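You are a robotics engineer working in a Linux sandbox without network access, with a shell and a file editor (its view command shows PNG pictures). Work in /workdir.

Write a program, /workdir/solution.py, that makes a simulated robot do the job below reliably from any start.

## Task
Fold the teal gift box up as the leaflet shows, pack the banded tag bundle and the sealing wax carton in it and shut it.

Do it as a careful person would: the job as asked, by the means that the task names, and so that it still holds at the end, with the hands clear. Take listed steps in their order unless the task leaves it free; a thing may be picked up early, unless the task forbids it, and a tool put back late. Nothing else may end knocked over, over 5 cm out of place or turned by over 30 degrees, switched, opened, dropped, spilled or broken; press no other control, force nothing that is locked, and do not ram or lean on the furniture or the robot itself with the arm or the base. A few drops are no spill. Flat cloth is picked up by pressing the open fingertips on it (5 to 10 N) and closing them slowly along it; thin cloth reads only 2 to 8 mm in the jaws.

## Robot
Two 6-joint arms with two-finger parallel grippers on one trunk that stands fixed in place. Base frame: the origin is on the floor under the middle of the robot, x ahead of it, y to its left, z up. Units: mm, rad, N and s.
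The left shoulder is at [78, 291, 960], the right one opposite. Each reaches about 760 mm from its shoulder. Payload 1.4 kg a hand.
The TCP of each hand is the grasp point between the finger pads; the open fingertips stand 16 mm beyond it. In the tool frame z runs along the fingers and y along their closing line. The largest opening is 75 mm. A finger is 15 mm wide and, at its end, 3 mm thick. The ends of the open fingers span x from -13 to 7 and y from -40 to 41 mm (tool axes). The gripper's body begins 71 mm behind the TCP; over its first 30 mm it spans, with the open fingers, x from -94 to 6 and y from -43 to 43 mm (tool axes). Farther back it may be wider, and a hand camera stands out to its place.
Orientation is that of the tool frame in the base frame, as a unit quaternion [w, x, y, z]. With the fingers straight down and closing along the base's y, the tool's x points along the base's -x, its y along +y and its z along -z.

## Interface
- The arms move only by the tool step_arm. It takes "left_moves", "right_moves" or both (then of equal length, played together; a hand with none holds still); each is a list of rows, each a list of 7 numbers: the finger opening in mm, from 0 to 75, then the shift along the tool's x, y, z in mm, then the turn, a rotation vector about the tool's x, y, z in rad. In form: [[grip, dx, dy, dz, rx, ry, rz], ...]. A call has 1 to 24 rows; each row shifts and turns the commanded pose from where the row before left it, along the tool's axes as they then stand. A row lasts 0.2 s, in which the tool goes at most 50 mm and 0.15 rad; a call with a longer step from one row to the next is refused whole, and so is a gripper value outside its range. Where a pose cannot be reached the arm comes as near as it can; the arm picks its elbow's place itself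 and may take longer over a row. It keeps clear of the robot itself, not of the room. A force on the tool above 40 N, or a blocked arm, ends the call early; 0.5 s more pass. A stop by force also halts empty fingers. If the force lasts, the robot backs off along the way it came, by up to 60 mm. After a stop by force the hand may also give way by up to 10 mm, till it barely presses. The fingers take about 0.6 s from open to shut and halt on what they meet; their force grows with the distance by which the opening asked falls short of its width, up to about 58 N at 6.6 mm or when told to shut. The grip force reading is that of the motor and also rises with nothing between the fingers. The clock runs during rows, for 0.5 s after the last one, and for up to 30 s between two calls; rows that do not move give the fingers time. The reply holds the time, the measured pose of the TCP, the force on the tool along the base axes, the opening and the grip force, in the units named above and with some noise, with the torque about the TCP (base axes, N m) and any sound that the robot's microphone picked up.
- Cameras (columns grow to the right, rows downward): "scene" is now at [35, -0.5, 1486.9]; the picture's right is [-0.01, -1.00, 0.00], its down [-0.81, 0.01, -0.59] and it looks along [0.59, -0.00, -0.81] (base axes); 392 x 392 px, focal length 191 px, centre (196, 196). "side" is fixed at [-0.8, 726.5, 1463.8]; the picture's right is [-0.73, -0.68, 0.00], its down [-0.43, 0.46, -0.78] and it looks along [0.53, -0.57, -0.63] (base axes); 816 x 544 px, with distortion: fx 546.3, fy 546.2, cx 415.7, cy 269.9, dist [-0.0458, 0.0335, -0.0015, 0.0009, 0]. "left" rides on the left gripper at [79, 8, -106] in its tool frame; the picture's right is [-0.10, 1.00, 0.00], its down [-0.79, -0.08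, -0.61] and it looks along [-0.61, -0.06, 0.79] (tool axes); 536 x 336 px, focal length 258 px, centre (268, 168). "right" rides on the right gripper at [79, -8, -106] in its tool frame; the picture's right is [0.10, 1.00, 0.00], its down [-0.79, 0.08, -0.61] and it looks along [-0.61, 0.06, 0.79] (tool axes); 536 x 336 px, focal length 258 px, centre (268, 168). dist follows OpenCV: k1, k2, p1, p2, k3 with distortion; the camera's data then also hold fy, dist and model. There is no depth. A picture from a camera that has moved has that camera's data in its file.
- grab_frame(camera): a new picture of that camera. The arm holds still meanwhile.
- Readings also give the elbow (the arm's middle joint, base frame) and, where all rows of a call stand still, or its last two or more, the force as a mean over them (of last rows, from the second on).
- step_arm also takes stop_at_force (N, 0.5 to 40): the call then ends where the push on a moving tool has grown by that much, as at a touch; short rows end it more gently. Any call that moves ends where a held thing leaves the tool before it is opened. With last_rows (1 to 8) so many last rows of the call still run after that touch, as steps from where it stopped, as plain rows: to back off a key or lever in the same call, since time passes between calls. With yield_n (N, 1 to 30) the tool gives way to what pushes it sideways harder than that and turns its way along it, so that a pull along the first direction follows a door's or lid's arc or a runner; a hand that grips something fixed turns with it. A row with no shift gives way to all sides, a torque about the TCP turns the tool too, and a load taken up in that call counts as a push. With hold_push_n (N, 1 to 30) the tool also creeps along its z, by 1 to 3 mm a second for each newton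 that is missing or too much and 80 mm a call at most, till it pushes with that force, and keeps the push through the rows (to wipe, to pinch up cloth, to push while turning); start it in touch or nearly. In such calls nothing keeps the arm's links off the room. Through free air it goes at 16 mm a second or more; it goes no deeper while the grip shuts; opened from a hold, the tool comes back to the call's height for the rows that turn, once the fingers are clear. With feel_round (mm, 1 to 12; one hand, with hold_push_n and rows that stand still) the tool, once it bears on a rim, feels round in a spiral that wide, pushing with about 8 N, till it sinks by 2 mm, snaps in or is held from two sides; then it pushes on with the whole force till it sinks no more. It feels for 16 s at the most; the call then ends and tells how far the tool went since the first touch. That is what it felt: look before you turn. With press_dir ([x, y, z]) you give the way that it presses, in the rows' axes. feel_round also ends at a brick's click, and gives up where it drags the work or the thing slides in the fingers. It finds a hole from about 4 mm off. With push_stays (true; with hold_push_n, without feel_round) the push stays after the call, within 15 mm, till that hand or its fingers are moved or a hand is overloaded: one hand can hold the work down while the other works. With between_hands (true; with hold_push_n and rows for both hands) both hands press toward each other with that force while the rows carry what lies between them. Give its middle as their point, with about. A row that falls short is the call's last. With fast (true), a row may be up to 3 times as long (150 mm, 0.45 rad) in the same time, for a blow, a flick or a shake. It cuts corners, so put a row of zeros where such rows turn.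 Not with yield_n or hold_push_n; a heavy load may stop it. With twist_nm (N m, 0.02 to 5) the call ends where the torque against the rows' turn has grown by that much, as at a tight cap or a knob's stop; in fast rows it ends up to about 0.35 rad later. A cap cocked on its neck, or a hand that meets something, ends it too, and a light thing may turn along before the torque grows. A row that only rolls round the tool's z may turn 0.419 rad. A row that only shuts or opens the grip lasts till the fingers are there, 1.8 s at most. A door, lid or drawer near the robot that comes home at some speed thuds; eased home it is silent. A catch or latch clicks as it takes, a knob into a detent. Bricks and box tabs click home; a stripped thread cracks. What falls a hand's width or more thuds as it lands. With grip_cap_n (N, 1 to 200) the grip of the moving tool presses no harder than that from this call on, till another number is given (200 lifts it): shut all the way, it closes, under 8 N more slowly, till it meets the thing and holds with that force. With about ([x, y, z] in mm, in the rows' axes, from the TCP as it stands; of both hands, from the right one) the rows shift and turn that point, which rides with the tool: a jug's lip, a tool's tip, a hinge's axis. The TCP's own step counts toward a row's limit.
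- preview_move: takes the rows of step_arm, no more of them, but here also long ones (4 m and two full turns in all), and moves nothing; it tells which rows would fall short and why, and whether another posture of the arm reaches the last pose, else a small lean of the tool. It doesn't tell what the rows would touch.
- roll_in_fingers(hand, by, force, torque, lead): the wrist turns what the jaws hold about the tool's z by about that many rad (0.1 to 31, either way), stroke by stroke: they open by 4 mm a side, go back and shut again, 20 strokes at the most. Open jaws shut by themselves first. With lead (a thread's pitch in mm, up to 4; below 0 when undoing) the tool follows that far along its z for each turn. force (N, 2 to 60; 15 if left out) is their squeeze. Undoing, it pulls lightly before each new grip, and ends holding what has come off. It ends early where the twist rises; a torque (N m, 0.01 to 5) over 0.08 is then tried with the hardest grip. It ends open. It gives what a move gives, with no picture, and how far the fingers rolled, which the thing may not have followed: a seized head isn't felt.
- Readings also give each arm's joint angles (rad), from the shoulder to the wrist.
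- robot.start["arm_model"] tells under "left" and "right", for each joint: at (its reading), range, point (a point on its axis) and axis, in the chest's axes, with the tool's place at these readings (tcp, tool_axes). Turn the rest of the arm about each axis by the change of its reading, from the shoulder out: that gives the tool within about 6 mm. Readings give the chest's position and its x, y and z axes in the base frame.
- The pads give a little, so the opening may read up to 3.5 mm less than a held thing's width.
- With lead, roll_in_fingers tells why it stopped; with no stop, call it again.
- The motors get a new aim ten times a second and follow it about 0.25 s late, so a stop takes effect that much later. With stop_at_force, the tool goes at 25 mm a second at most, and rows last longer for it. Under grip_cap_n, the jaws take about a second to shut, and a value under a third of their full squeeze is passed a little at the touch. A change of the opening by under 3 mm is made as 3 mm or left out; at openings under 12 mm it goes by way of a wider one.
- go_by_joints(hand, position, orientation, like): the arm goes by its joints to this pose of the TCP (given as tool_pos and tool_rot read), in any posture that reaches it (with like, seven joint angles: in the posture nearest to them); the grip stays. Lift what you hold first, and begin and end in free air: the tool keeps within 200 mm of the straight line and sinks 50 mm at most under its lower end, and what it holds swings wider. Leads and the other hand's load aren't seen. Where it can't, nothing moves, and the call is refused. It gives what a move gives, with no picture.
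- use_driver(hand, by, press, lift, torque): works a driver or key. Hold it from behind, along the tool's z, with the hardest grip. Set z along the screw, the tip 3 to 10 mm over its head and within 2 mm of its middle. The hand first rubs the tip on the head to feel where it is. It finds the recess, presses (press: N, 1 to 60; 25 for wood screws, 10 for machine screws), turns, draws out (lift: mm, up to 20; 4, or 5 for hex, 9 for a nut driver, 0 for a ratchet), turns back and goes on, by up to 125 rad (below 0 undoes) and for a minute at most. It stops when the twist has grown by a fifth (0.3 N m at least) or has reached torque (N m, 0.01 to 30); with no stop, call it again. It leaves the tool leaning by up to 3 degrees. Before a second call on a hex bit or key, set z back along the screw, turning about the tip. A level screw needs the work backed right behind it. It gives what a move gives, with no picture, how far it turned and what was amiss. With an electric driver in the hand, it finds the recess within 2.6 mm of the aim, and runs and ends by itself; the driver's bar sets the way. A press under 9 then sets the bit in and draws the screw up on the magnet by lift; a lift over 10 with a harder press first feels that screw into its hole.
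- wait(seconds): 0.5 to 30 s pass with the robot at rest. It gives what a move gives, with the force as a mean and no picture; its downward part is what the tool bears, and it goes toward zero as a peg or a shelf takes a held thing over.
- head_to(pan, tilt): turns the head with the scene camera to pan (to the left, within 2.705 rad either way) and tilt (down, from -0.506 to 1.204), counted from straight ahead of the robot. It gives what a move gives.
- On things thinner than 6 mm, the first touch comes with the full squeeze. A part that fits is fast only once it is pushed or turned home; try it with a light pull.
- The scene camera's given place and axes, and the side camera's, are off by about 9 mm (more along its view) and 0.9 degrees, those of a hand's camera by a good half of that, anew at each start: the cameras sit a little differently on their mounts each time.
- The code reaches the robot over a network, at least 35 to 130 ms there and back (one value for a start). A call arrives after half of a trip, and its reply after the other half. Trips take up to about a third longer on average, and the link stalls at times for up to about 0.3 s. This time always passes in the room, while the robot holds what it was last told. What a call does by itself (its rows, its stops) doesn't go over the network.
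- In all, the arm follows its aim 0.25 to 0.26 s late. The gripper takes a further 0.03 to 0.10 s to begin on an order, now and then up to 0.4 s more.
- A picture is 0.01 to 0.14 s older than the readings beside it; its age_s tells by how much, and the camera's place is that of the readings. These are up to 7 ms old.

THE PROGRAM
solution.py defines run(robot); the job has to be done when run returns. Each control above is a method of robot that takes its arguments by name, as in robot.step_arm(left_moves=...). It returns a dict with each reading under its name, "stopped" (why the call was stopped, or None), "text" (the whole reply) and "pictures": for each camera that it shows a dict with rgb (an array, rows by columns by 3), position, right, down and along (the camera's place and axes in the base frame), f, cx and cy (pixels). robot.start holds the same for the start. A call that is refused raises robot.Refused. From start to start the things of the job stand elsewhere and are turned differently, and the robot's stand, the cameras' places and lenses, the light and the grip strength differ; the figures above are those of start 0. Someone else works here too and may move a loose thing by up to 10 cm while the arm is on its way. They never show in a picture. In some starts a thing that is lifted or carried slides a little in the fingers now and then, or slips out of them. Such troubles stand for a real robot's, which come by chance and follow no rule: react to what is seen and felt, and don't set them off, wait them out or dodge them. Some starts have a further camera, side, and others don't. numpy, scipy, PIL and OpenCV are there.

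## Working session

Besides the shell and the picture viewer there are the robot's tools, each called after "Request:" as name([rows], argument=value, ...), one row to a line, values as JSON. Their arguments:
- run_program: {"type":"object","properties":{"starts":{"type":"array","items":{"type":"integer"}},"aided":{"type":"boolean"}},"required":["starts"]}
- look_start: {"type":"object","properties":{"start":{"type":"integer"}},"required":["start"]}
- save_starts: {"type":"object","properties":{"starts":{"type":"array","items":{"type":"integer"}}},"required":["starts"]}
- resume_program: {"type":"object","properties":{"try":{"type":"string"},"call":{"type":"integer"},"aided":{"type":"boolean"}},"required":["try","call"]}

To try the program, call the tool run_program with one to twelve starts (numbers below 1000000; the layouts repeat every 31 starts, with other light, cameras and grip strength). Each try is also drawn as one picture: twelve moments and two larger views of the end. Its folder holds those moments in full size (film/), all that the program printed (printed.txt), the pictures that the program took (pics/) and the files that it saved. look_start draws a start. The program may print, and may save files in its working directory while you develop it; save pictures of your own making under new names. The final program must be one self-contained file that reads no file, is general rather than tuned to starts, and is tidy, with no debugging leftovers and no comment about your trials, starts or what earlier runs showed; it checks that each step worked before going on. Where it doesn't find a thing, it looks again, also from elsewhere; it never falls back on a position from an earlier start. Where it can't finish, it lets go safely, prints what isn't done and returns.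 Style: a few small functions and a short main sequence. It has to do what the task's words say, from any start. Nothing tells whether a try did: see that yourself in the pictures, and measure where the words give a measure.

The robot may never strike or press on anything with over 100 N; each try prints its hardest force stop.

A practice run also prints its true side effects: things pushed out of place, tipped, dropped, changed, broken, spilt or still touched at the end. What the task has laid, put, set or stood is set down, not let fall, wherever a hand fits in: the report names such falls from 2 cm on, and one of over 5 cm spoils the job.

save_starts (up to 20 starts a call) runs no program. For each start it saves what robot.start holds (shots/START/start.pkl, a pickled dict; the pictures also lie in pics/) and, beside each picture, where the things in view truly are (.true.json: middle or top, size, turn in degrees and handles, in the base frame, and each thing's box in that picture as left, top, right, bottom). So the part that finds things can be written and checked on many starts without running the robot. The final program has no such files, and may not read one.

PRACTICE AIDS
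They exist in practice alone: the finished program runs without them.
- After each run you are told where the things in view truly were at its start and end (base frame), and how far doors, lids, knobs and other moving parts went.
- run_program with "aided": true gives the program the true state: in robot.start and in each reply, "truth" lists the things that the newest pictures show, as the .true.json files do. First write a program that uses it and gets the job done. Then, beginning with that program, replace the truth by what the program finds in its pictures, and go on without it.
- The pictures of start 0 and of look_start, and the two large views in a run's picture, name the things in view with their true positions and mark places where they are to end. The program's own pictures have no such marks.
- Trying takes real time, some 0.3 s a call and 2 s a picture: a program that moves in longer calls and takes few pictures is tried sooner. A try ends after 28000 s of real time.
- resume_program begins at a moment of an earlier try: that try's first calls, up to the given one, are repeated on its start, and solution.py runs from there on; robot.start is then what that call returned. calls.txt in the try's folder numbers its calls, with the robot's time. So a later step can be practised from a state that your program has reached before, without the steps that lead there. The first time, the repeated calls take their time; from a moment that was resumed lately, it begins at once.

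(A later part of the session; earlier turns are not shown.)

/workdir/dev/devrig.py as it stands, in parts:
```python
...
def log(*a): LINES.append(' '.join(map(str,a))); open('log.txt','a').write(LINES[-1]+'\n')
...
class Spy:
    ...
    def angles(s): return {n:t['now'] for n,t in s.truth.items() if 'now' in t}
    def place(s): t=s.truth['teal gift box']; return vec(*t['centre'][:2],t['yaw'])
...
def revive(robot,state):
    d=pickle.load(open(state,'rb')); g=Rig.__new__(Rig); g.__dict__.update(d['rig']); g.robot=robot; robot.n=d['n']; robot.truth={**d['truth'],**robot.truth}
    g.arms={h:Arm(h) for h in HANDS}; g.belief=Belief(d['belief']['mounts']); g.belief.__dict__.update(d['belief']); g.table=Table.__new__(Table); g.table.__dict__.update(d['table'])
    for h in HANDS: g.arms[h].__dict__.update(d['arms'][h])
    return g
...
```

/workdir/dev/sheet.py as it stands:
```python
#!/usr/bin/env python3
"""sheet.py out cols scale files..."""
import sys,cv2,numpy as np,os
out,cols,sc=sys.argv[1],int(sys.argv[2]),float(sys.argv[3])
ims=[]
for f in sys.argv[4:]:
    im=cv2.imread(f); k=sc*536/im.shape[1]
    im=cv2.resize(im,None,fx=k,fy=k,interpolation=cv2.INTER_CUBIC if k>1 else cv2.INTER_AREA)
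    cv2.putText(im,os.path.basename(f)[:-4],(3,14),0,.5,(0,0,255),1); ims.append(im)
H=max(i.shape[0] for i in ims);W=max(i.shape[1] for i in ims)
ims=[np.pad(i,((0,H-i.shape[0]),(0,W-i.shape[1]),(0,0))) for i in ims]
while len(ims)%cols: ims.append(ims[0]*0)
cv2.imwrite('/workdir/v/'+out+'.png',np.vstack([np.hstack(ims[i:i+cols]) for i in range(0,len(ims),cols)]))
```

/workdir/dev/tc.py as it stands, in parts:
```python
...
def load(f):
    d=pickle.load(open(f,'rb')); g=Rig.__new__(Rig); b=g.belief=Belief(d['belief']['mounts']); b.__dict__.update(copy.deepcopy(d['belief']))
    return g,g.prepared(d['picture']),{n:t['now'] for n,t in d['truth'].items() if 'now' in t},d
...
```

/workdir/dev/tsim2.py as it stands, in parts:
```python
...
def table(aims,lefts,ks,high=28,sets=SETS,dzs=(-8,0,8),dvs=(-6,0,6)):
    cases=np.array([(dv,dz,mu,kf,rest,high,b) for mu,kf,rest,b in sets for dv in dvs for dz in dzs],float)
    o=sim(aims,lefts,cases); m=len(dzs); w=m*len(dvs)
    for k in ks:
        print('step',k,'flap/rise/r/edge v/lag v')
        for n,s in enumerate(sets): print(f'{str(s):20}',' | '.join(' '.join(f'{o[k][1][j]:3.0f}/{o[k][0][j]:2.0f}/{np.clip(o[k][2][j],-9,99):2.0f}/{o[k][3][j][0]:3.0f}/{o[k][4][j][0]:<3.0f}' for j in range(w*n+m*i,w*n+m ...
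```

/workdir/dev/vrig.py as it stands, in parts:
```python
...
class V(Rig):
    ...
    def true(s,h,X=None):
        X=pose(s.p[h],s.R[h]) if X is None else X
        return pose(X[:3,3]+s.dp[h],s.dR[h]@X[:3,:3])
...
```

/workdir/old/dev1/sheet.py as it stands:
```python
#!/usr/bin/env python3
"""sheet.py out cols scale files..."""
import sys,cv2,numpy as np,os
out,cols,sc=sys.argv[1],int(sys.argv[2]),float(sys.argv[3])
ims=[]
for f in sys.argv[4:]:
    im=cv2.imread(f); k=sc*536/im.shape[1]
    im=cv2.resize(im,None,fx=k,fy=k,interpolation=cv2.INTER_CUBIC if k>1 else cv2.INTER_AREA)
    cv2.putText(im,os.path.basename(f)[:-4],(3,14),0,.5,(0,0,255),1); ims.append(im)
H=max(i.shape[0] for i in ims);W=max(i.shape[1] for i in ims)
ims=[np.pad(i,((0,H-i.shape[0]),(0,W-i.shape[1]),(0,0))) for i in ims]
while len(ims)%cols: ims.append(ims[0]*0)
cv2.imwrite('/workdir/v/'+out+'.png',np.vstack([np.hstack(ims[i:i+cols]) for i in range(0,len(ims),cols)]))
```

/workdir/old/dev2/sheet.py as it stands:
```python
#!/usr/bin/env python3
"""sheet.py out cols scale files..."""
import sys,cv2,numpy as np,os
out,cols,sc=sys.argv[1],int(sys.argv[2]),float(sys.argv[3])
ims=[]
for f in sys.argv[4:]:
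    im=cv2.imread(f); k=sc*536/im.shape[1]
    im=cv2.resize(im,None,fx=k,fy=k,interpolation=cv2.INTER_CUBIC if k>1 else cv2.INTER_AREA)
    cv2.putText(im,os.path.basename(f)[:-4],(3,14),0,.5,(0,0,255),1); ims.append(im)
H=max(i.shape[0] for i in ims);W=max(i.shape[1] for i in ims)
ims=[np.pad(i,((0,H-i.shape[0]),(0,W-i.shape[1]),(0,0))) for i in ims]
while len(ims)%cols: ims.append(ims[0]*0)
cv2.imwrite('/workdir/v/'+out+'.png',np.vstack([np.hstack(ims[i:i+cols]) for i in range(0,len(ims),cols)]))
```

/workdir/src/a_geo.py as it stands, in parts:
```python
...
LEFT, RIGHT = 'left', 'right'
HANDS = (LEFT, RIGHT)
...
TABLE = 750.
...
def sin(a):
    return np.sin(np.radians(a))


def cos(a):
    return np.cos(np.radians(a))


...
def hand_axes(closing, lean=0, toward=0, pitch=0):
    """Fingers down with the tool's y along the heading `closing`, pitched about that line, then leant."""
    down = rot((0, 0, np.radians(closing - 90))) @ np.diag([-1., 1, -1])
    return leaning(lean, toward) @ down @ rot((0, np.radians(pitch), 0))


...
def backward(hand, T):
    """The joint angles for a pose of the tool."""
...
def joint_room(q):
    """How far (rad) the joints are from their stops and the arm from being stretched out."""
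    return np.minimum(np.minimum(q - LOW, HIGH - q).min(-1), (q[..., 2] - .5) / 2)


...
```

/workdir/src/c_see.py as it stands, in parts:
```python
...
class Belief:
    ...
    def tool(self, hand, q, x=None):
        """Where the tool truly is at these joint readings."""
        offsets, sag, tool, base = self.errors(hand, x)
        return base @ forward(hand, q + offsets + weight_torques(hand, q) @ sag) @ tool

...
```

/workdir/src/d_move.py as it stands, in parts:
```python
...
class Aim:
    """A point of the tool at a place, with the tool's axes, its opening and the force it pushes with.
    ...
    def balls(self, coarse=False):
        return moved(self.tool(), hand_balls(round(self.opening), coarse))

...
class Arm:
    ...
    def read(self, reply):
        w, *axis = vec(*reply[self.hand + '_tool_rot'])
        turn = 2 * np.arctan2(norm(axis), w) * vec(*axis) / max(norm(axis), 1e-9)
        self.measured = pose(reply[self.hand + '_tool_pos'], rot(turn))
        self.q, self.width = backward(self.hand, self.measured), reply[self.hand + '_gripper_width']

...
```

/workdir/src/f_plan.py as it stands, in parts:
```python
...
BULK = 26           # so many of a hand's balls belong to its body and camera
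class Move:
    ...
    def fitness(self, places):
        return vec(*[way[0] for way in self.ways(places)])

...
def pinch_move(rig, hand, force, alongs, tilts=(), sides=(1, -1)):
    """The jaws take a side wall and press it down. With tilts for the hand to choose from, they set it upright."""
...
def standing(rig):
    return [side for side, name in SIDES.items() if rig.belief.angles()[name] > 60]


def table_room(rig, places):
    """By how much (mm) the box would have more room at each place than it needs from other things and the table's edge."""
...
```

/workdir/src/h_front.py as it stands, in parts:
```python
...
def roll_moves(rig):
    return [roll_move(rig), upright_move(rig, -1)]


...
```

```bash
cd /workdir; sed -n '/== lock_front/,/== click_home/p' runs/065_start11/log.txt | cut -c1-170 | head -70; cat > /tmp/g3.py <<'E'
import os,sys; os.environ['OMP_NUM_THREADS']='1'; os.chdir('/tmp')
import glob
exec(''.join(open(f).read() for f in sorted(glob.glob('/workdir/src/[a-y]_*.py')))+open('/workdir/dev/devrig.py').read())
class R: truth={}
g=revive(R(),'/workdir/runs/065_start11/state289.pkl'); print(g.belief.place, {k:round(v) for k,v in g.belief.angles().items() if abs(v)>5}, g.table.edge)
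X=range(340,531,30); Y=range(60,261,40); A=(-5,13,31)
P=np.array([(x,y,a) for a in A for x in X for y in Y],float)
def show(name,s):
    s=s.reshape(len(A),len(X),len(Y)); print(name,'  y=',list(Y),'yaw',A)
    for i,x in enumerate(X): print(x,' |'.join(''.join(f'{v:4.0f}' for v in s[k,i]) for k in range(len(A))))
show('room',np.clip(table_room(g,P),-99,99))
for m in roll_moves(g): show('m',np.clip(100*m.fitness(P),-99,99))
for h in HANDS: show('mover',np.clip(100*pinch_move(g, h, 0, ((0, -35, 35), .0003), sides=standing(g)).fitness(P),-99,99))
print(standing(g),table_room(g,g.belief.place[None]))
cv2.imwrite('/workdir/v/free.png',cv2.resize(np.clip(g.table.free*2,0,255).astype(np.uint8)[::-1,::-1],None,fx=3,fy=3))
E
python3 /tmp/g3.py
```

```text
== lock_front
== hoist_front
  > hoist_move r al0 pi-10 fl0 le18 s0.06 c0.06 pair0.04
  > press_move l sp2 ro40 le5 to-35 s0.13 c0.01 pair0.00
263 528s look r 108/126 d[-2 -2 -0] E[2 11 2] W top:52/46 inner:32/39 | 
265 534s   l above+down+hold e[-4 1 -3] g0/33   
266 534s look r 91/106 d[0 -0 0] E[2 11 2] W top:52/46 inner:31/39 | 
268 536s   r above+down e[1 -2 -1] g40/0   
269 539s   r grip e[0 1 -4] g2/29   top=41 inner=40
271 542s   r swing e[-0 7 -1] g2/29  h[-0 -2 0] front=47 top=23 inner=12
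274 546s look r 82/95 d[-1 -1 -0] E[3 11 2] W top:39/34 inner:24/28 | front=20 top=34 inner=28
274 546s MARK hoist_front 
== raise_front
  > raise_move r al-12 pi0 fl0 s0.09 c0.01 pair0.06
  > press_move l sp2 ro40 le5 to-35 s0.13 c0.01 pair0.00
279 554s look r 154/167 d[0 0 -1] E[3 11 2] W top:30/34 inner:33/28 | 
281 560s   l above+down+hold e[-5 -1 -3] g0/40   
282 560s look r 124/137 d[1 -0 0] E[3 11 2] W top:30/34 inner:33/28 | 
284 566s   r above+near+swing e[1 3 9] g75/2  h[-0 -1 0] nfe=100 front=92 ffe=97
286 568s   r stay e[2 6 14] g75/1  h[-0 -1 0] 
287 570s   r out e[2 -1 -0] g74/0   nfe=79 front=44 ffe=82
289 572s look r 115/120 d[-1 1 0] E[3 10 2] W top:42/35 inner:21/28 | 
289 572s MARK raise_front 
== set_upright
  > pinch_move l si-1 al40 pi0 fl0 ti0 s0.14 c0.00 pair0.14
293 580s look l 88/93 d[2 0 -0] E[1 10 2] W top:41/35 inner:22/28 | 
294 582s   l above+down e[-4 1 -0] g40/0   
295 584s   l grip e[-1 2 -0] g2/51   near=90 nfe=87
296 585s   l hold e[-1 2 -0] g2/34   
297 586s MARK set_upright near=81 nfe=79
== roll_over
  > roll_move r al0 pi0 s-0.86 c0.00 pair-0.70
  > pinch_move l si1 al40 pi-30 fl1 ti0 s-0.07 c0.20 pair0.00
301 591s look r 131/136 d[-0 -2 -0] E[0 11 2] W top:44/35 inner:18/28 | 
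303 596s   l above+down e[-6 -5 11] g40/0   far=86
304 597s   l grip e[-1 -4 11] g2/40   far=90 ffe=86 fbe=80
305 599s   l hold e[-2 -1 6] g2/33   
306 599s look r 101/114 d[-0 1 0] E[-0 11 2] W top:47/35 inner:15/28 far:79/90 ffe:80/86 fbe:85/80 | 
307 601s   r above+near e[2 -1 1] g74/0   near=79 nfe=81 front=57 top=47 inner=36
308 603s   r 0 e[-2 2 13] g75/2  h[-1 -3 0] nfe=103 front=90 top=40 ffe=90
310 605s   r 1 e[0 7 7] g57/0  h[-2 -1 -0] nfe=100 box[408 224 -6]
311 607s   r 2 e[1 19 12] g49/2  h[-2 -1 0] nfe=87 front=80 inner=56
   UNREACHABLE right -0.13 [0.77 1.45 0.24 1.35 1.39 0.81]
313 609s   r 3 e[-17 5 -10] g41/1  h[-2 -2 0] near=86 nfe=94 front=90 top=61
   UNREACHABLE right -0.13 [0.77 1.46 0.24 1.38 1.42 0.81]
314 611s   r 4 e[-12 9 28] g11/24  h[-2 -2 -0] near=88 top=81 inner=59
   UNREACHABLE right -0.13 [0.77 1.47 0.24 1.37 1.42 0.81]
316 614s   r 5 e[-9 3 34] g7/48  h[-2 1 -0] nfe=90 top=97 inner=46 far=91
316 614s MARK roll_over 
== click_home
[412.92084736 231.03549501  -4.00582965] {'front': 44, 'top': 42, 'inner': 21, 'far': 80, 'far front ear': 80, 'far back ear': 86, 'near': 75, 'near front ear': 80, 'near back ear': 89} (np.int64(312), np.float64(-0.09))
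room   y= [60, 100, 140, 180, 220, 260] yaw (-5, 13, 31)
340  -68 -64 -61 -57 -53 -50 | -65 -61 -58 -54 -51 -47 | -99 -99 -99 -95 -92 -88
370  -38 -34 -31 -27 -23 -20 | -35 -31 -28 -24 -21 -17 | -76 -72 -69 -65 -62 -58
400  -12 -12 -12  -5   7  10 | -12 -12 -12  -8   9  13 | -46 -42 -39 -35 -32 -28
430  -12 -12 -12 -12  -1  39 | -12 -12 -12 -12   8  43 | -16 -12 -12 -12  -2   2
460  -12 -12 -12 -12   9  46 | -12 -12 -12 -12   5  37 | -12 -12 -12 -12  10  32
490  -12 -12 -12 -12   4  19 | -12 -12 -12 -12  -4  35 | -12 -12 -12 -12  21  33
520  -12 -12 -12 -12 -12  -9 | -12 -12 -12 -12   5  22 | -12 -12 -12  -6  16   4
m   y= [60, 100, 140, 180, 220, 260] yaw (-5, 13, 31)
340  -36 -29 -21 -34 -76 -74 |  -4  -3  -2  -2  -4 -70 |   2   2   2   2   3  -5
370   -7  -8  -8 -76 -75 -70 |  -2  -2  -2  -1 -15 -70 |   2   2   2   4   0 -41
400   -8  -8  -6 -75 -75 -70 |  -2  -1  -1   0 -71 -70 |   2   2   2   3   1 -71
430   -8  -7  -7 -75 -70 -70 |  -1  -1   0  -2 -71 -70 |   4   4   4   1  -3 -70
460   -9  -4 -59 -71 -71 -72 |  -1  -1  -2 -23 -70 -70 |   1   1   1   0 -72 -70
490  -81 -79 -99 -96 -94 -92 |  -2   0  -0 -72 -71 -71 |  -0   1   0  -9 -70 -70
520  -88 -98 -99 -97 -97 -99 |  -8  -1 -27 -72 -77 -91 |  -1  -1  -5 -72 -70 -71
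m   y= [60, 100, 140, 180, 220, 260] yaw (-5, 13, 31)
340   -0   5   8   9   9  10 |   2   4   5   5   6   6 |  12  13  13  14  14  14
370   13  13  14  14  14  14 |  14  14  14  14  13  14 |  14  14  14  14  14  14
400   13  13  14  14  14  14 |  14  14  14  14  13  14 |  14  14  14  14  14  14
430   13  13  14  14  14  14 |  14  14  14  13  13  14 |  14  14  14  14  14  14
460   13  13  14  14  14  14 |  14  14  14  13  13  14 |  14  14  14  14  14  14
490   13  13  14  14  14  14 |  14  14  13  13  13  14 |  14  14  14  14  14  14
520   13  14  14  14  14  14 |  13  13  13  13  13  14 |  13  14  14  14  14  14
mover   y= [60, 100, 140, 180, 220, 260] yaw (-5, 13, 31)
340   13  13  13  14  14  14 |  13  13  13  13  13  14 |  14  14  14  13  13  13
370   12  13  13  13  14  14 |  14  14  14  14  14  14 |  14  14  14  14  14  14
400   13  13  13  14  14  14 |  14  14  14  14  13  13 |  14  14  14  14  14  14
430   13  13  13  14  14  14 |  14  14  14  14  13  13 |  14  14  14  14  14  14
460   13  13  13  14  14  14 |  14  14  14  13  13  13 |  13  14  14  14  14  14
490   13  13  13  14  14  14 |  13  14  13  13  13  13 |  13  14  14  14  14  14
520   13  13  14  14  14  14 |  13  13  13  13  13  13 |  12  13  13  14  14  14
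mover   y= [60, 100, 140, 180, 220, 260] yaw (-5, 13, 31)
340    7   7   5   2   2  -0 |   8   6   6   7   5   4 |  14  13  11  10   9   8
370   13  13  12   9   6   3 |  13  13  12  11   8   6 |  14  14  13  12  11   7
400   13  12  10   9   6   3 |  13  13  12  10   7   4 |  14  13  13  12  10   8
430   13  12   9   6   4   3 |  13  12  11   9   6   3 |  14  13  12  12  10   8
460   12  11   9   6   3  -7 |  13  12  11   8   6   3 |  13  13  12  11   8  -8
490   11   9   7   5   3 -87 |  12  11   8   6   3 -58 |  13  12  12  10  -2 -86
520   11   8   6   3  -7 -87 |  12  11   7   4  -3 -66 |  12  12  11  -0 -86 -86
[1, -1] [10.36404997]
```

View /workdir/v/free.png

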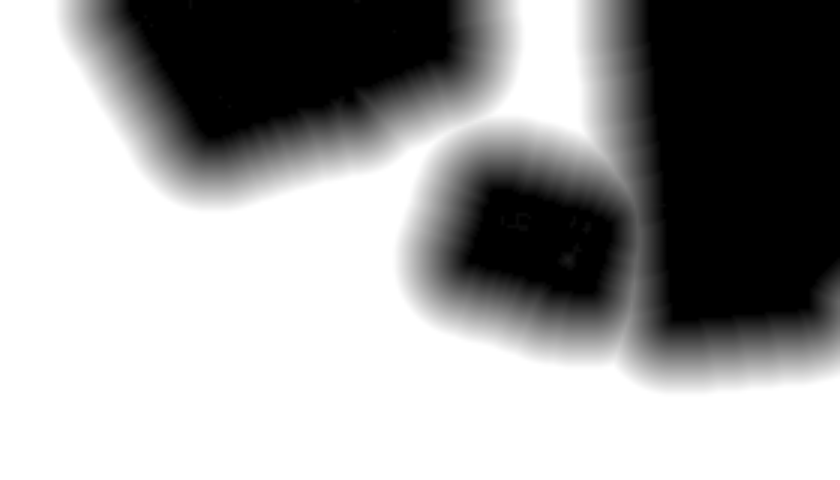

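```bash
cd /workdir; ls runs/065_start11/pics | head -30 | tr '\n' ' '; grep -n "SHIFT" runs/065_start11/log.txt; python3 - <<'E'
import pickle
d=pickle.load(open('/workdir/runs/065_start11/state289.pkl','rb')) if 0 else None
E
python3 dev/sheet.py s11 2 1.6 runs/065_start11/fit001.jpg runs/065_start11/fit03*.jpg 2>&1 | tail -1; ls runs/065_start11/fit0[0-3]*.jpg
```

```text
000_left.json 000_left.png 000_right.json 000_right.png 000_scene.json 000_scene.png 000_side.json 000_side.png 003_scene.json 003_scene.png 006_right.json 006_right.png 010_right.json 010_right.png 015_right.json 015_right.png 021_left.json 021_left.png 024_left.json 024_left.png 028_left.json 028_left.png 033_left.json 033_left.png 036_scene.json 036_scene.png 039_left.json 039_left.png 046_left.json 046_left.png 60:68 125s SHIFT [505 239 -0] -> [475 239 -0] 
68:76 146s SHIFT [484 236 -0] -> [454 276 18] 
110:121 248s SHIFT [430 271 16] -> [430 231 -20] 
132:161 344s SHIFT [430 226 -20] -> [400 226 16] 
162:210 433s SHIFT [395 227 14] -> [395 227 -4] 
178:235 479s SHIFT [383 228 -4] -> [413 228 -4] 
277:329 665s SHIFT [414 238 -6] -> [444 158 30] near=81 nfe=79 front=15 top=54 inner=36 ffe=82
376:434 861s SHIFT [473 133 29] -> [593 173 47] 
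402:461 914s SHIFT [589 171 46] -> [469 131 10] 
484:573 1102s SHIFT [464 157 4] -> [434 117 4] 
AttributeError: 'NoneType' object has no attribute 'shape'
runs/065_start11/fit003.jpg
runs/065_start11/fit006.jpg
runs/065_start11/fit009.jpg
runs/065_start11/fit013.jpg
runs/065_start11/fit018.jpg
runs/065_start11/fit021.jpg
runs/065_start11/fit024.jpg
runs/065_start11/fit028.jpg
runs/065_start11/fit031.jpg
runs/065_start11/fit034.jpg
runs/065_start11/fit039.jpg
```

```bash
cd /workdir; for s in 11 14; do echo "---- $s"; sed -n '/== pack/,/MARK pack\|TROUBLE/p' runs/065_start$s/log.txt | cut -c1-190 | head -75; done
```

```text
---- 11
== pack
  > pinch_move l si-1 al0 pi10 fl1 ti0 s0.10 c0.02 pair0.00
461 914s SHIFT [589 171 46] -> [469 131 10] 
465 917s look l 32/41 d[-2 2 -0] E[3 15 1]  | 
466 919s   l above+down e[-7 -2 -0] g40/0   
467 922s   l grip e[-6 0 -5] g2/34   box[582 151 44]
468 923s   l hold e[-6 1 -5] g2/34   
471 928s look l 54/69 d[-0 -3 -0] E[12 12 1] W near:80/89 | box[460 120 8]
  > plan_transfer r fl0 sk0 ti0 pi-40 s0.11 c0.02 pair0.00
  > put_move r sl1 tu0 ti0 pi-40 s0.10 c0.00 pair0.00
477 936s locate carton r 0.38 [481 -153 -22] true[465 -165 764 157] 
479 938s   r above+down e[-2 -1 -1] g66/0   
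480 940s   r grip e[-2 -2 -2] g41/13   carton[464 -167 764 156]
482 942s   r lift e[-4 -4 -4] g41/13   carton[462 -168 837 156]
   !483 stopped: stopped in row 9 (right hand): the held thing left the tool; the commanded pose 
  > plan_transfer r fl0 sk0 ti0 pi-40 s0.11 c0.02 pair0.00
  > put_move r sl1 tu0 ti0 pi-40 s0.10 c0.00 pair0.00
490 957s locate carton r 0.42 [479 -105 -10] true[464 -118 764 167] carton[464 -118 764 167]
492 959s   r above+down e[12 4 11] g66/0   bundle[509 -63 764 164]
493 962s   r grip e[15 6 11] g34/4   bundle[510 -66 764 169] carton[468 -103 764 169]
  > plan_transfer r fl0 sk0 ti0 pi-40 s0.10 c0.02 pair0.00
  > put_move r sl1 tu0 ti0 pi-40 s0.10 c0.00 pair0.00
501 973s locate carton r 0.42 [487 -62 -12] true[475 -75 764 168] bundle[518 -38 764 168] carton[475 -75 764 168]
503 975s   r above+down e[7 2 11] g66/0   bundle[525 -34 764 167]
504 978s   r grip e[9 2 12] g37/0   carton[479 -68 764 169]
506 979s   r lift e[-3 -3 -6] g13/0   bundle[528 -29 764 168]
  > plan_transfer r fl0 sk0 ti0 pi-40 s0.10 c0.02 pair0.00
  > put_move r sl1 tu0 ti0 pi-40 s0.10 c0.00 pair0.00
514 991s locate carton r 0.38 [493 -76 -10] true[481 -90 764 168] carton[481 -90 764 168]
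516 993s   r above+down e[-0 -0 -0] g66/0   
517 996s   r grip e[0 -1 -4] g41/12   
519 997s   r lift e[1 -1 -4] g41/13   carton[481 -90 838 168]
521 1001s look r 93/144 d[8 -3 2] E[4 14 2]  | carton[431 113 839 -84]
523 1005s   r above+down e[0 2 1] g41/13   carton[424 119 761 -83]
525 1007s look r 145/159 d[-1 1 -0] E[6 13 1]  | 
526 1007s locate carton r 0.41 [427 140 99] true[424 120 761 -83] 
  > plan_transfer r fl1 sk-28 ti6 pi40 s-0.32 c0.42 pair0.00
  > put_move r sl0 tu180 ti6 pi40 s-0.22 c0.21 pair0.00
  > draw_nearer r le20 ro90 s0.09 c0.01 pair0.09
530 1019s   r above+down+draw+free e[4 -9 -3] g0/42   bundle[483 -57 764 169] board[445 -149 753 165]
  > plan_transfer r fl1 sk-28 ti6 pi40 s-0.27 c0.39 pair0.00
  > put_move r sl0 tu180 ti6 pi40 s-0.22 c0.21 pair0.00
  > draw_nearer r le20 ro-60 s0.10 c0.01 pair0.10
534 1030s   r above+down+draw+free e[3 -6 -4] g0/38   bundle[450 -87 764 167] board[425 -179 753 167]
  > plan_transfer r fl1 sk-15 ti6 pi40 s-0.13 c0.07 pair0.00
  > put_move r sl0 tu180 ti6 pi40 s-0.22 c0.21 pair0.00
  > draw_nearer r le20 ro-60 s0.11 c0.01 pair0.11
538 1040s   r above+down+draw+free e[-2 -2 1] g0/38   bundle[399 -115 764 157]
  > plan_transfer r fl1 sk-15 ti6 pi40 s0.06 c0.07 pair0.00
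  > put_move r sl0 tu180 ti6 pi40 s-0.22 c0.21 pair0.00
543 1050s locate bundle r 0.25 [417 -107 -20] true[399 -115 764 157] 
545 1052s   r above+down e[-3 -2 -2] g75/0   
546 1055s   r grip e[-3 -1 -4] g48/14   bundle[403 -121 765 143]
548 1056s   r lift e[-2 -3 -6] g48/14   bundle[403 -121 839 143]
551 1065s look r 41/93 BAD d[0 0 0] E[7 -12 7]  | box[459 145 2] bundle[496 124 842 -82] carton[424 147 761 -88]
552 1065s look s 220/251 d[-2 22 -6] E[5 10 2]  | 
   UNREACHABLE right -0.11 [0.58 1.27 0.94 0.50 1.00 2.17]
   !553 right hand out of reac: row 1 (row 1: joint 6 at its end (1 is at the shoulder); short by 19.0 mm and 0.
554 1068s   r above+down e[1 -19 75] g48/11   
   UNREACHABLE right -0.11 [0.58 1.27 0.94 0.51 1.00 2.17]
   !555 right hand out of reac: row 1 (row 1: joint 6 at its end (1 is at the shoulder); short by 34.0 mm and 0.
   UNREACHABLE right -0.11 [0.58 1.27 0.94 0.51 1.00 2.17]
   !556 right hand out of reac: row 1 (row 1: joint 6 at its end (1 is at the shoulder); short by 32.0 mm and 0.
557 1070s look r 67/90 d[-1 -2 1] E[5 12 2]  | bundle[497 128 761 -82]
558 1070s locate bundle r 0.37 [500 151 100] true[497 128 761 -82] 
558 1070s MARK pack 
---- 14
== pack
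  > pinch_move l si-1 al0 pi10 fl1 ti0 s0.10 c0.02 pair0.00
454 924s SHIFT [599 157 33] -> [479 -43 15] 
458 929s look l 44/61 d[-2 0 0] E[-10 9 2]  | 
459 931s   l above+down e[3 -3 5] g40/0   
460 934s   l grip e[3 -1 1] g2/33   
461 935s   l hold e[3 -1 2] g2/33   
464 941s look l 54/73 d[-8 1 0] E[-4 5 1] W near:84/89 | box[491 -45 15] bundle[763 -165 764 93] carton[663 -165 764 86]
  > plan_transfer r fl1 sk-28 ti6 pi-40 s-0.07 c0.10 pair0.00
  > put_move r sl1 tu0 ti6 pi-40 s0.13 c0.00 pair0.00
  > draw_nearer r le35 ro-90 s0.07 c0.02 pair0.07
469 954s   r above+down+draw+free e[0 -3 -5] g0/41   carton[599 -175 763 82] board[713 -165 753 90]
  > plan_transfer r fl1 sk0 ti-6 pi10 s0.08 c0.03 pair0.00
  > put_move r sl1 tu0 ti-6 pi10 s0.13 c0.00 pair0.00
474 962s locate carton r 0.46 [594 -164 82] true[599 -175 763 82] 
476 964s   r above+down e[0 -3 -0] g66/0   
477 967s   r grip e[-1 -1 -3] g41/13   
479 968s   r lift e[-3 -1 -9] g41/12   carton[595 -174 833 82]
482 976s look r 61/82 d[1 -4 1] E[-6 8 1]  | carton[455 -59 827 -75]
484 979s   r above+down e[2 -0 4] g41/12   carton[457 -51 762 -74]
486 981s look r 63/66 d[0 0 0] E[-6 8 1]  | 
487 981s locate carton r 0.35 [451 -46 108] true[458 -51 761 -74] 
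  > plan_transfer r fl0 sk0 ti6 pi0 s-0.96 c0.02 pair0.00
  > put_move r sl0 tu180 ti6 pi0 s0.10 c0.00 pair0.00
  > draw_nearer r le20 ro90 s-0.96 c0.01 pair-0.96
   UNREACHABLE right -0.14 [0.28 1.45 0.21 0.81 1.64 -1.46]
491 993s   r above+down+draw+free e[-61 -6 -12] g0/38   
  > plan_transfer r fl0 sk0 ti6 pi0 s-0.96 c0.02 pair0.00
  > put_move r sl0 tu180 ti6 pi0 s0.10 c0.00 pair0.00
  > draw_nearer r le20 ro90 s-0.96 c0.01 pair-0.96
   UNREACHABLE right -0.14 [0.28 1.45 0.21 0.81 1.64 -1.46]
496 1006s   r above+down+draw+free e[-60 -4 -13] g0/42   
  > plan_transfer r fl0 sk0 ti6 pi0 s-0.96 c0.02 pair0.00
  > put_move r sl0 tu180 ti6 pi0 s0.10 c0.00 pair0.00
  > draw_nearer r le20 ro90 s-0.96 c0.01 pair-0.96
   UNREACHABLE right -0.14 [0.28 1.45 0.21 0.81 1.64 -1.46]
501 1019s   r above+down+draw+free e[-64 -6 -17] g0/42   
  > plan_transfer r fl0 sk0 ti6 pi0 s-0.96 c0.02 pair0.00
  > put_move r sl0 tu180 ti6 pi0 s0.10 c0.00 pair0.00
  > draw_nearer r le20 ro90 s-0.96 c0.01 pair-0.96
   UNREACHABLE right -0.14 [0.28 1.45 0.21 0.81 1.64 -1.46]
506 1032s   r above+down+draw+free e[-65 -5 -19] g0/42   
  > plan_transfer r fl0 sk0 ti6 pi0 s-0.96 c0.02 pair0.00
  > put_move r sl0 tu180 ti6 pi0 s0.10 c0.00 pair0.00
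  > draw_nearer r le20 ro90 s-0.96 c0.01 pair-0.96
   UNREACHABLE right -0.14 [0.28 1.45 0.21 0.81 1.64 -1.46]
511 1045s   r above+down+draw+free e[-61 -7 -14] g0/38   
  > plan_transfer r fl0 sk0 ti6 pi0 s-0.96 c0.02 pair0.00
  > put_move r sl0 tu180 ti6 pi0 s0.10 c0.00 pair0.00
  > draw_nearer r le20 ro90 s-0.96 c0.01 pair-0.96
   UNREACHABLE right -0.14 [0.28 1.45 0.21 0.81 1.64 -1.46]
516 1058s   r above+down+draw+free e[-65 -5 -14] g0/42   
  > plan_transfer r fl0 sk0 ti6 pi0 s-0.96 c0.02 pair0.00
  > put_move r sl0 tu180 ti6 pi0 s0.10 c0.00 pair0.00
  > draw_nearer r le20 ro90 s-0.96 c0.01 pair-0.96
   UNREACHABLE right -0.14 [0.28 1.45 0.21 0.81 1.64 -1.46]
521 1071s   r above+down+draw+free e[-62 -7 -17] g0/43   
  > plan_transfer r fl0 sk0 ti6 pi0 s-0.96 c0.02 pair0.00
  > put_move r sl0 tu180 ti6 pi0 s0.10 c0.00 pair0.00
  > draw_nearer r le20 ro90 s-0.96 c0.01 pair-0.96
   UNREACHABLE right -0.14 [0.28 1.45 0.21 0.81 1.64 -1.46]
526 1084s   r above+down+draw+free e[-62 -5 -16] g0/43   
526 1084s TROUBLE the banded tag bundle could not be put in 
```

```bash
cd /workdir; ls shots | tr '\n' ' '; python3 - <<'E'
import json,glob,numpy as np
for s in range(31):
    f=glob.glob(f'/workdir/shots/{s}/pics/000_scene*.true.json')+glob.glob(f'/workdir/shots/{s}/*scene*.true.json')
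    if not f: print(s,'none'); continue
    d=json.load(open(f[0])); d=d if isinstance(d,list) else d.get('things',d)
    o=[]
    for t in d:
        if 'centre' in t and 'yaw' in t and any(k in t['name'] for k in('bundle','carton','board')) or t['name']=='teal gift box':
            c=t['centre']; r=np.hypot(c[0]-60,c[1]+300); b=np.degrees(np.arctan2(c[1]+300,c[0]-60))
            o.append(f"{t['name'].split()[-1]}({c[0]:.0f},{c[1]:.0f},{t['yaw']:.0f})"+(f" r{r:.0f} rel{(t['yaw']-b+90)%180-90:.0f}" if 'box' not in t['name'] and 'board' not in t['name'] else ''))
    print(s,' '.join(o))
E
```

```text
0 1 10 11 12 13 14 15 16 17 18 19 2 20 21 22 23 24 25 26 27 28 29 3 30 4 5 6 7 8 9 0 box(488,198,-12) bundle(687,-248,28) r629 rel23 carton(644,-157,21) r601 rel7
1 box(469,169,-18) bundle(564,-96,139) r544 rel-63 carton(494,-167,132) r454 rel-65
2 box(399,111,20) bundle(461,-191,178) r416 rel-17 carton(453,-291,171) r393 rel-10
3 box(408,242,26) bundle(555,-130,146) r523 rel-53 carton(495,-210,139) r444 rel-53
4 box(383,219,9) bundle(605,-25,137) r610 rel-70 carton(533,-95,130) r516 rel-73
5 box(475,209,36) bundle(375,-126,-130) r360 rel21 carton(449,-194,-137) r403 rel28
6 box(330,215,-9) bundle(405,-114,149) r392 rel-59 carton(348,-197,142) r306 rel-58
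7 box(462,159,30) bundle(579,-235,2) r523 rel-5 carton(581,-135,-5) r547 rel-23
8 box(465,165,24) bundle(377,-291,-4) r317 rel-6 carton(390,-192,-11) r347 rel-29 board(384,-242,-7)
9 box(402,113,22) bundle(328,-292,-4) r268 rel-6 carton(341,-193,-11) r301 rel-32 board(334,-242,-7)
10 box(367,62,-22) bundle(513,-303,-11) r453 rel-11 carton(537,-206,-18) r486 rel-29 board(525,-254,-14)
11 box(498,227,-1) bundle(496,-69,165) r493 rel-43 carton(464,-164,158) r426 rel-41
12 box(427,179,8) bundle(447,-126,102) r424 rel78 carton(348,-142,95) r328 rel66
13 box(380,128,9) bundle(536,-221,6) r483 rel-3 carton(531,-121,-1) r504 rel-22
14 box(499,108,5) bundle(751,-150,80) r707 rel68 carton(653,-127,73) r618 rel57
15 box(457,164,-6) bundle(485,-157,-138) r448 rel23 carton(547,-234,-145) r491 rel27
16 box(499,264,17) bundle(566,-94,17) r546 rel-5 carton(542,3,10) r569 rel-22
17 box(442,141,-17) bundle(632,-139,120) r594 rel-76 carton(543,-184,113) r497 rel-81
18 box(441,126,-10) bundle(511,-158,-163) r473 rel-0 carton(536,-255,-170) r478 rel5 board(524,-207,-166)
19 box(483,162,39) bundle(586,-178,-122) r540 rel45 carton(668,-235,-129) r611 rel45
20 box(365,286,32) bundle(547,-63,163) r542 rel-43 carton(512,-157,156) r474 rel-42
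21 box(504,113,2) bundle(595,-272,107) r536 rel-76 carton(498,-297,100) r438 rel-80 board(546,-285,104)
22 box(418,69,-9) bundle(502,-235,-57) r447 rel-65 carton(588,-185,-64) r540 rel-76
23 box(534,102,20) bundle(604,-312,14) r544 rel15 carton(585,-214,7) r532 rel-2
24 box(392,138,36) bundle(478,-210,150) r428 rel-42 carton(424,-294,143) r364 rel-38 board(451,-252,147)
25 box(538,129,25) bundle(557,-242,-147) r500 rel26 carton(606,-329,-154) r547 rel29
26 box(525,158,22) bundle(604,-166,83) r560 rel69 carton(506,-149,76) r471 rel57
27 box(520,132,34) bundle(654,-155,100) r611 rel86 carton(554,-168,93) r511 rel78
28 box(414,118,-26) bundle(479,-286,-43) r419 rel-45 carton(551,-217,-50) r498 rel-60 board(515,-252,-46)
29 box(431,63,7) bundle(380,-225,-121) r329 rel46 carton(463,-281,-128) r403 rel49 board(422,-253,-124)
30 box(395,179,14) bundle(471,-174,-37) r430 rel-54 carton(536,-98,-44) r517 rel-67
```

```bash
cat > /tmp/g4.py <<'E'
import os,sys; os.environ['OMP_NUM_THREADS']='1'; os.chdir('/tmp')
import glob
exec(''.join(open(f).read() for f in sorted(glob.glob('/workdir/src/[a-y]_*.py'))))
for z in (16,):
  for roll in (-120,-90,-60,-30,0,30,60,90,120,180):
    row=[]
    for lean in range(30,71,5):
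        best=0
        for r in range(600,800,2):
            h=12; a=Aim((60+r*cos(h),-300+r*sin(h),TABLE+z),hand_axes(h+90+roll,lean,h),0)
            q=backward(RIGHT,a.tool())
            if joint_room(q)>.02: best=r
        b=a.balls()[:BULK]; row.append(f'{best:4d}/{(b[:,2]-b[:,3]).min()-TABLE:3.0f}')
    print(roll,*row)
E
python3 /tmp/g4.py; grep -h "draw+free\|draw_nearer" /workdir/runs/065_start{0,19,27,28,23,1}/log.txt | cut -c1-170; grep -h "locate" /workdir/runs/065_start{0,19,27}/log.txt | cut -c1-120
```

```text
-120  676/ 54  684/ 44  660/ 34  630/ 23    0/ 13    0/  2    0/ -8    0/-18    0/-28
-90  656/ 73  674/ 66  692/ 58  708/ 50  724/ 42  736/ 34  746/ 25  752/ 16  758/  8
-60  636/ 76  656/ 69  676/ 62  694/ 54  710/ 46  724/ 34  738/ 22  746/ 10  754/ -2
-30  622/ 71  644/ 59  664/ 47  684/ 34  700/ 21  716/  8  730/ -6  742/-19  752/-32
0  618/ 65  638/ 52  660/ 39  680/ 26  698/ 12  714/ -2  728/-16  742/-30  752/-43
30  622/ 71  644/ 59  664/ 47  684/ 34  700/ 21  716/  8  730/ -6  742/-19  752/-32
60  636/ 76  656/ 69  676/ 62  694/ 54  710/ 46  724/ 34  738/ 22  746/ 10  754/ -2
90  656/ 73  674/ 66  692/ 58  708/ 50  724/ 42  736/ 34  746/ 25  752/ 16  758/  8
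120  676/ 54  684/ 44  660/ 34  630/ 23    0/ 13    0/  2    0/ -8    0/-18    0/-28
180    0/ 47    0/ 36    0/ 25    0/ 14    0/  3    0/ -8    0/-19    0/-30    0/-40
  > draw_nearer r le30 ro90 s0.08 c0.01 pair0.08
592 1215s   r above+down+draw+free e[-1 -3 -3] g0/35   bundle[592 -174 764 105]
511 997s locate carton r 0.27 [648 -163 22] true[644 -157 764 21] 
523 1010s locate carton r 0.30 [483 -56 -25] true[471 -50 761 -26] 
528 1018s locate bundle r 0.26 [677 -258 28] true[687 -248 764 28] 
540 1032s locate bundle r 0.32 [509 5 -25] true[512 5 761 -24] 
397 809s locate bundle r 0.26 [589 -170 58] true[586 -178 764 -122] 
409 823s locate bundle r 0.34 [369 -46 94] true[372 -59 761 -86] 
414 831s locate carton r 0.23 [681 -215 56] true[668 -235 764 -129] 
426 846s locate carton r 0.20 [446 -14 92] true[446 -60 761 -87] 
575 1185s locate carton r 0.34 [544 -182 -88] true[554 -168 764 93] 
588 1203s locate carton r 0.34 [420 -30 103] true[428 -18 761 -76] 
597 1222s locate bundle r 0.23 [584 -198 -76] true[592 -174 764 105] 
610 1243s locate bundle r 0.33 [494 -14 99] true[503 -10 761 -80] 
```

```bash
cd /workdir; for s in 0 1 3 6 8 11 13 14 19 23 27 28; do echo "-$s"; grep -B5 "MARK lock_front" runs/065_start$s/log.txt | grep "look" | cut -c1-120; done; sed -n '/^class Belief/,$p' src/c_see.py
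```

```text
-0
374 731s look r 125/140 d[8 2 -1]   | 
-1
278 559s look r 111/124 d[4 2 -3] E[10 -2 -1]  | 
-3
301 596s look r 123/143 d[11 2 -2] E[-3 9 1] W inner:96/91 | 
-6
317 600s look r 0/101 BAD d[0 0 0] E[-51 18 -0]  | 
318 600s look r 48/64 d[-29 33 -1] E[-10 4 0]  | 
-8
289 589s look r 1/108 BAD d[0 0 0] E[-42 20 -1]  | 
290 589s look r 68/83 d[-29 31 -2]   | 
-11
393 772s look r 0/112 BAD d[0 0 0] E[-41 32 1] W fbe:83/79 | 
394 772s look r 53/68 d[-29 36 -1] E[1 15 1]  | 
-13
283 566s look r 120/136 d[4 4 -2] E[-3 10 1]  | 
-14
322 665s look r 119/131 d[15 5 -2] E[-11 8 1]  | 
-19
282 567s look r 135/153 d[8 3 -3] E[-5 5 1]  | 
-23
411 776s look r 99/109 d[4 3 -3] E[-8 0 -0]  | 
-27
468 957s look r 103/114 d[10 13 -2] E[-6 -8 -1] W top:84/79 | 
-28
458 981s look r 36/122 BAD d[0 0 0] E[-29 49 1] W top:84/79 inner:96/100 | 
459 981s look r 80/98 d[-8 40 0] E[-6 17 3] W top:84/79 inner:96/100 | 
class Belief:
    """A Kalman filter over the errors of both arms and of the scene camera, the box's place and its creases' angles."""
    ARM = {LEFT: 0, RIGHT: 27}
    SCENE, PLACE, ANGLE = 54, 60, 63
    LOCAL = [1.2] * 3 + [.005] * 3

    def __init__(self, mounts):
        arm = [.035] * 6 + [.003, .003, .008] + [2] * 3 + [.015] * 3 + [3] * 3 + [.008] * 3 + self.LOCAL
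        spread = vec(*arm, *arm, 7, 7, 12, .015, .015, .015, 100, 100, 30, *[.3] * len(CREASES))
        self.x, self.P, self.mounts, self.fixed = np.zeros(len(spread)), np.diag(spread ** 2), mounts, ()

    def errors(self, hand, x=None):
        """An arm's joint offsets, sag, tool error (with what is peculiar to this posture) and base error."""
        e = (self.x if x is None else x)[self.ARM[hand]:]
        sag = np.eye(3, 6, 1) * e[6:9, None]
        return e[:6], sag, nudge(e[9:15] + e[21:27]), pose(SHOULDER[hand]) @ nudge(e[15:21]) @ pose(-SHOULDER[hand])

    def tool(self, hand, q, x=None):
        """Where the tool truly is at these joint readings."""
        offsets, sag, tool, base = self.errors(hand, x)
        return base @ forward(hand, q + offsets + weight_torques(hand, q) @ sag) @ tool

    def joints(self, hand, T):
        """The joint readings at which the tool truly has that pose."""
        offsets, sag, tool, base = self.errors(hand)
        q = backward(hand, inv(base) @ T @ inv(tool)) - offsets
        return q - weight_torques(hand, q) @ sag

    def camera(self, picture, x=None):
        x = self.x if x is None else x
        if picture['name'] == 'scene':
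            return camera_pose(picture) @ nudge(x[self.SCENE:self.PLACE])
        return self.tool(picture['name'], picture['joints'], x) @ self.mounts[picture['name']]

    @property
    def place(self):
        return self.x[self.PLACE:self.ANGLE]

    def box(self, x=None):
        return flat_pose(*(self.x if x is None else x)[self.PLACE:self.ANGLE])

    def angles(self):
        return dict(zip(CREASES, self.x[self.ANGLE:]))

    def doubt(self, name):
        return np.sqrt(self.P.diagonal()[self.ANGLE + CREASES.index(name)])

    def assume(self, first, values, spreads):
        for i, (value, spread) in enumerate(zip(values, spreads), first):
            self.P[i, :] = self.P[:, i] = 0
            self.x[i], self.P[i, i] = value, spread ** 2

    def expect(self, name, angle, spread):
        self.assume(self.ANGLE + CREASES.index(name), [angle], [spread])

    def new_posture(self, hand):
        self.assume(self.ARM[hand] + 21, np.zeros(6), self.LOCAL)

    def loosen(self, names, spread):
        for name in names:
            self.expect(name, self.angles()[name], np.hypot(self.doubt(name), spread))

    def unsettle(self, shift, turn):
        """The box may have moved by about so much, and its creases may have crept."""
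        loose, creep = np.arange(self.PLACE, len(self.x)), [.02 * abs(a) * (name not in self.fixed) + .1 for name, a in self.angles().items()]
        self.P[loose, loose] += vec(shift, shift, turn, *creep) ** 2

    def learn(self, measure, value, spread):
        """Takes in that measure(x) is about `value`."""
        now = measure(self.x)
        H = np.array([(measure(self.x + 1e-4 * unit) - now) / 1e-4 for unit in np.eye(len(self.x))])
        gain = self.P @ H / (H @ self.P @ H + spread ** 2)
        self.x, self.P = self.x + gain * (value - now), self.P - np.outer(gain, H @ self.P)

    def see(self, picture, wary=True):
        """Takes in a picture if the box in it is about as believed, and tells whether it was."""
        T = inv(self.camera(picture)) @ self.box()

        def change(x):
            D = inv(self.camera(picture, x)) @ self.box(x) @ inv(T)
            return np.r_[D[:3, 3], rotvec(D[:3, :3] * 1.) if abs(D[:3, :3] - np.eye(3)).max() > 1e-3 else (D[2, 1], D[0, 2], D[1, 0]), (x - self.x)[self.ANGLE:]]

        A = np.array([change(self.x + 1e-4 * unit) / 1e-4 for unit in np.eye(len(self.x))]).T
        spread = A @ self.P @ A.T + np.diag(vec(.3, .3, .4, .0012, .0012, .002, *[.01] * len(CREASES)) ** 2)
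        fit = Fit(picture, T, self.x[self.ANGLE:], spread)
        z, information = fit.solve()
        met, seen = fit.agreement(z)
        surprises = fit.surprises(z, self.fixed) if wary and met > .3 * seen else {}
        for name, angle in surprises.items():
            self.expect(name, angle, 4)
        if surprises:
            return self.see(picture, False)
        if met < max(12, .5 * seen):
            return False
        gain = self.P @ A.T @ fit.prior
        x = self.x + gain @ z
        self.x, self.P = x + gain @ (A @ (x - self.x) - change(x)), self.P - gain @ (spread - inv(information)) @ gain.T
        return True
```

```bash
cd /workdir; python3 - <<'E'
import pickle,numpy as np
for s,ns in ((6,range(312,319)),(13,range(277,284)),(28,range(310,320))):
    L={e[0]:e for e in pickle.load(open(f'runs/065_start{s}/log.pkl','rb'))}
    print('start',s)
    for n in ns:
        _,name,kw,r,a=L[n]
        if name!='step_arm': continue
        print(n,{k:len(v) for k,v in kw.items() if 'moves' in k},'L',r['left_tool_pos'],r['left_wrist_force'],r['left_gripper_width'],'R',r['right_tool_pos'],r['right_wrist_force'],str(r['stopped'])[:260])
E
```

```text
start 6
312 {'right_moves': 5} L [437.5, 257.8, 789.0] [-0.3, -1.1, 15.2] 2.2 R [406.5, 88.2, 793.0] [2.2, 9.8, -2.6] None
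313 {'right_moves': 16} L [437.9, 255.0, 789.1] [3.8, -3.8, 15.4] 2.2 R [432.4, 81.7, 812.9] [-2.5, 6.5, -0.6] None
314 {'right_moves': 24} L [442.1, 252.2, 792.3] [-0.8, -0.8, 0.7] 2.2 R [418.9, 108.1, 805.1] [-2.0, -2.5, 2.2] stopped in row 21 (right hand): the arm was blocked; the commanded pose is now the measured one
315 {'right_moves': 3} L [442.0, 252.6, 792.3] [-0.5, -0.1, 2.0] 2.2 R [404.4, 118.2, 854.9] [2.2, 2.9, -1.7] None
316 {'left_moves': 8} L [485.1, 254.5, 896.9] [2.2, -1.6, -1.1] 40.0 R [404.5, 118.4, 854.9] [-0.7, -0.2, -0.9] None
start 13
277 {'right_moves': 5} L [470.5, 247.2, 789.6] [-0.9, -1.7, 15.8] 2.2 R [435.7, 67.6, 786.7] [1.9, 9.4, -2.9] None
278 {'right_moves': 16} L [470.6, 243.5, 789.5] [0.7, -2.4, 13.5] 2.4 R [458.2, 56.3, 800.9] [-5.0, 0.2, -0.8] None
279 {'right_moves': 24} L [470.7, 243.1, 789.2] [-0.9, -2.3, 14.3] 2.4 R [443.8, 75.7, 786.2] [-4.5, 0.4, 9.4] None
280 {'right_moves': 6} L [471.2, 243.2, 789.3] [-0.6, -2.5, 14.7] 2.8 R [447.4, 74.5, 798.4] [-4.9, 4.1, -1.6] None
281 {'right_moves': 4} L [470.8, 243.1, 789.5] [0.4, -2.2, 15.0] 2.4 R [443.6, 95.6, 859.5] [1.1, -0.1, -2.2] None
282 {'left_moves': 8} L [477.4, 249.3, 843.9] [0.4, 0.4, -1.1] 40.4 R [443.6, 95.8, 859.7] [0.0, 0.8, -2.0] None
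start 28
310 {'right_moves': 24} L [475.6, 176.7, 793.4] [0.3, -4.0, 12.3] 2.4 R [429.3, 29.3, 791.4] [-4.0, 0.2, 12.1] None
311 {'right_moves': 6} L [475.9, 176.7, 793.5] [0.9, -3.9, 12.1] 2.4 R [432.3, 30.0, 802.6] [-0.8, 7.5, -3.0] None
312 {'right_moves': 19} L [480.7, 172.9, 798.2] [-1.3, -0.7, 0.9] 2.2 R [428.1, 32.9, 786.9] [-1.8, -1.0, 2.0] stopped in row 13 (right hand): the arm was blocked; the commanded pose is now the measured one
313 {'right_moves': 19} L [484.4, 158.4, 799.1] [0.0, -2.4, -0.7] 2.2 R [425.3, 18.2, 785.8] [-2.7, -0.8, 3.1] stopped in row 13 (right hand): the arm was blocked; the commanded pose is now the measured one
314 {'right_moves': 21} L [485.6, 150.3, 800.4] [-0.2, -1.7, -0.3] 2.2 R [428.2, 8.5, 787.5] [-1.1, -0.9, 1.6] stopped in row 13 (right hand): the arm was blocked; the commanded pose is now the measured one
315 {'right_moves': 19} L [483.4, 143.6, 799.8] [1.0, -1.6, -1.7] 2.2 R [427.1, 7.4, 786.1] [-2.7, -2.5, 2.8] stopped in row 13 (right hand): the arm was blocked; the commanded pose is now the measured one
316 {'right_moves': 22} L [485.8, 137.5, 799.8] [-0.5, -2.2, -1.3] 2.0 R [430.9, 4.3, 786.1] [-1.8, -1.4, 4.1] stopped in row 16 (right hand): the arm was blocked; the commanded pose is now the measured one
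317 {'right_moves': 4} L [484.3, 137.7, 799.3] [0.1, -0.2, -0.6] 2.0 R [427.6, 39.2, 851.3] [-1.8, -3.1, -2.2] None
318 {'left_moves': 7} L [523.8, 143.5, 905.9] [1.8, -0.1, -2.4] 40.1 R [427.4, 39.7, 851.7] [-0.5, -0.6, -1.6] None
```

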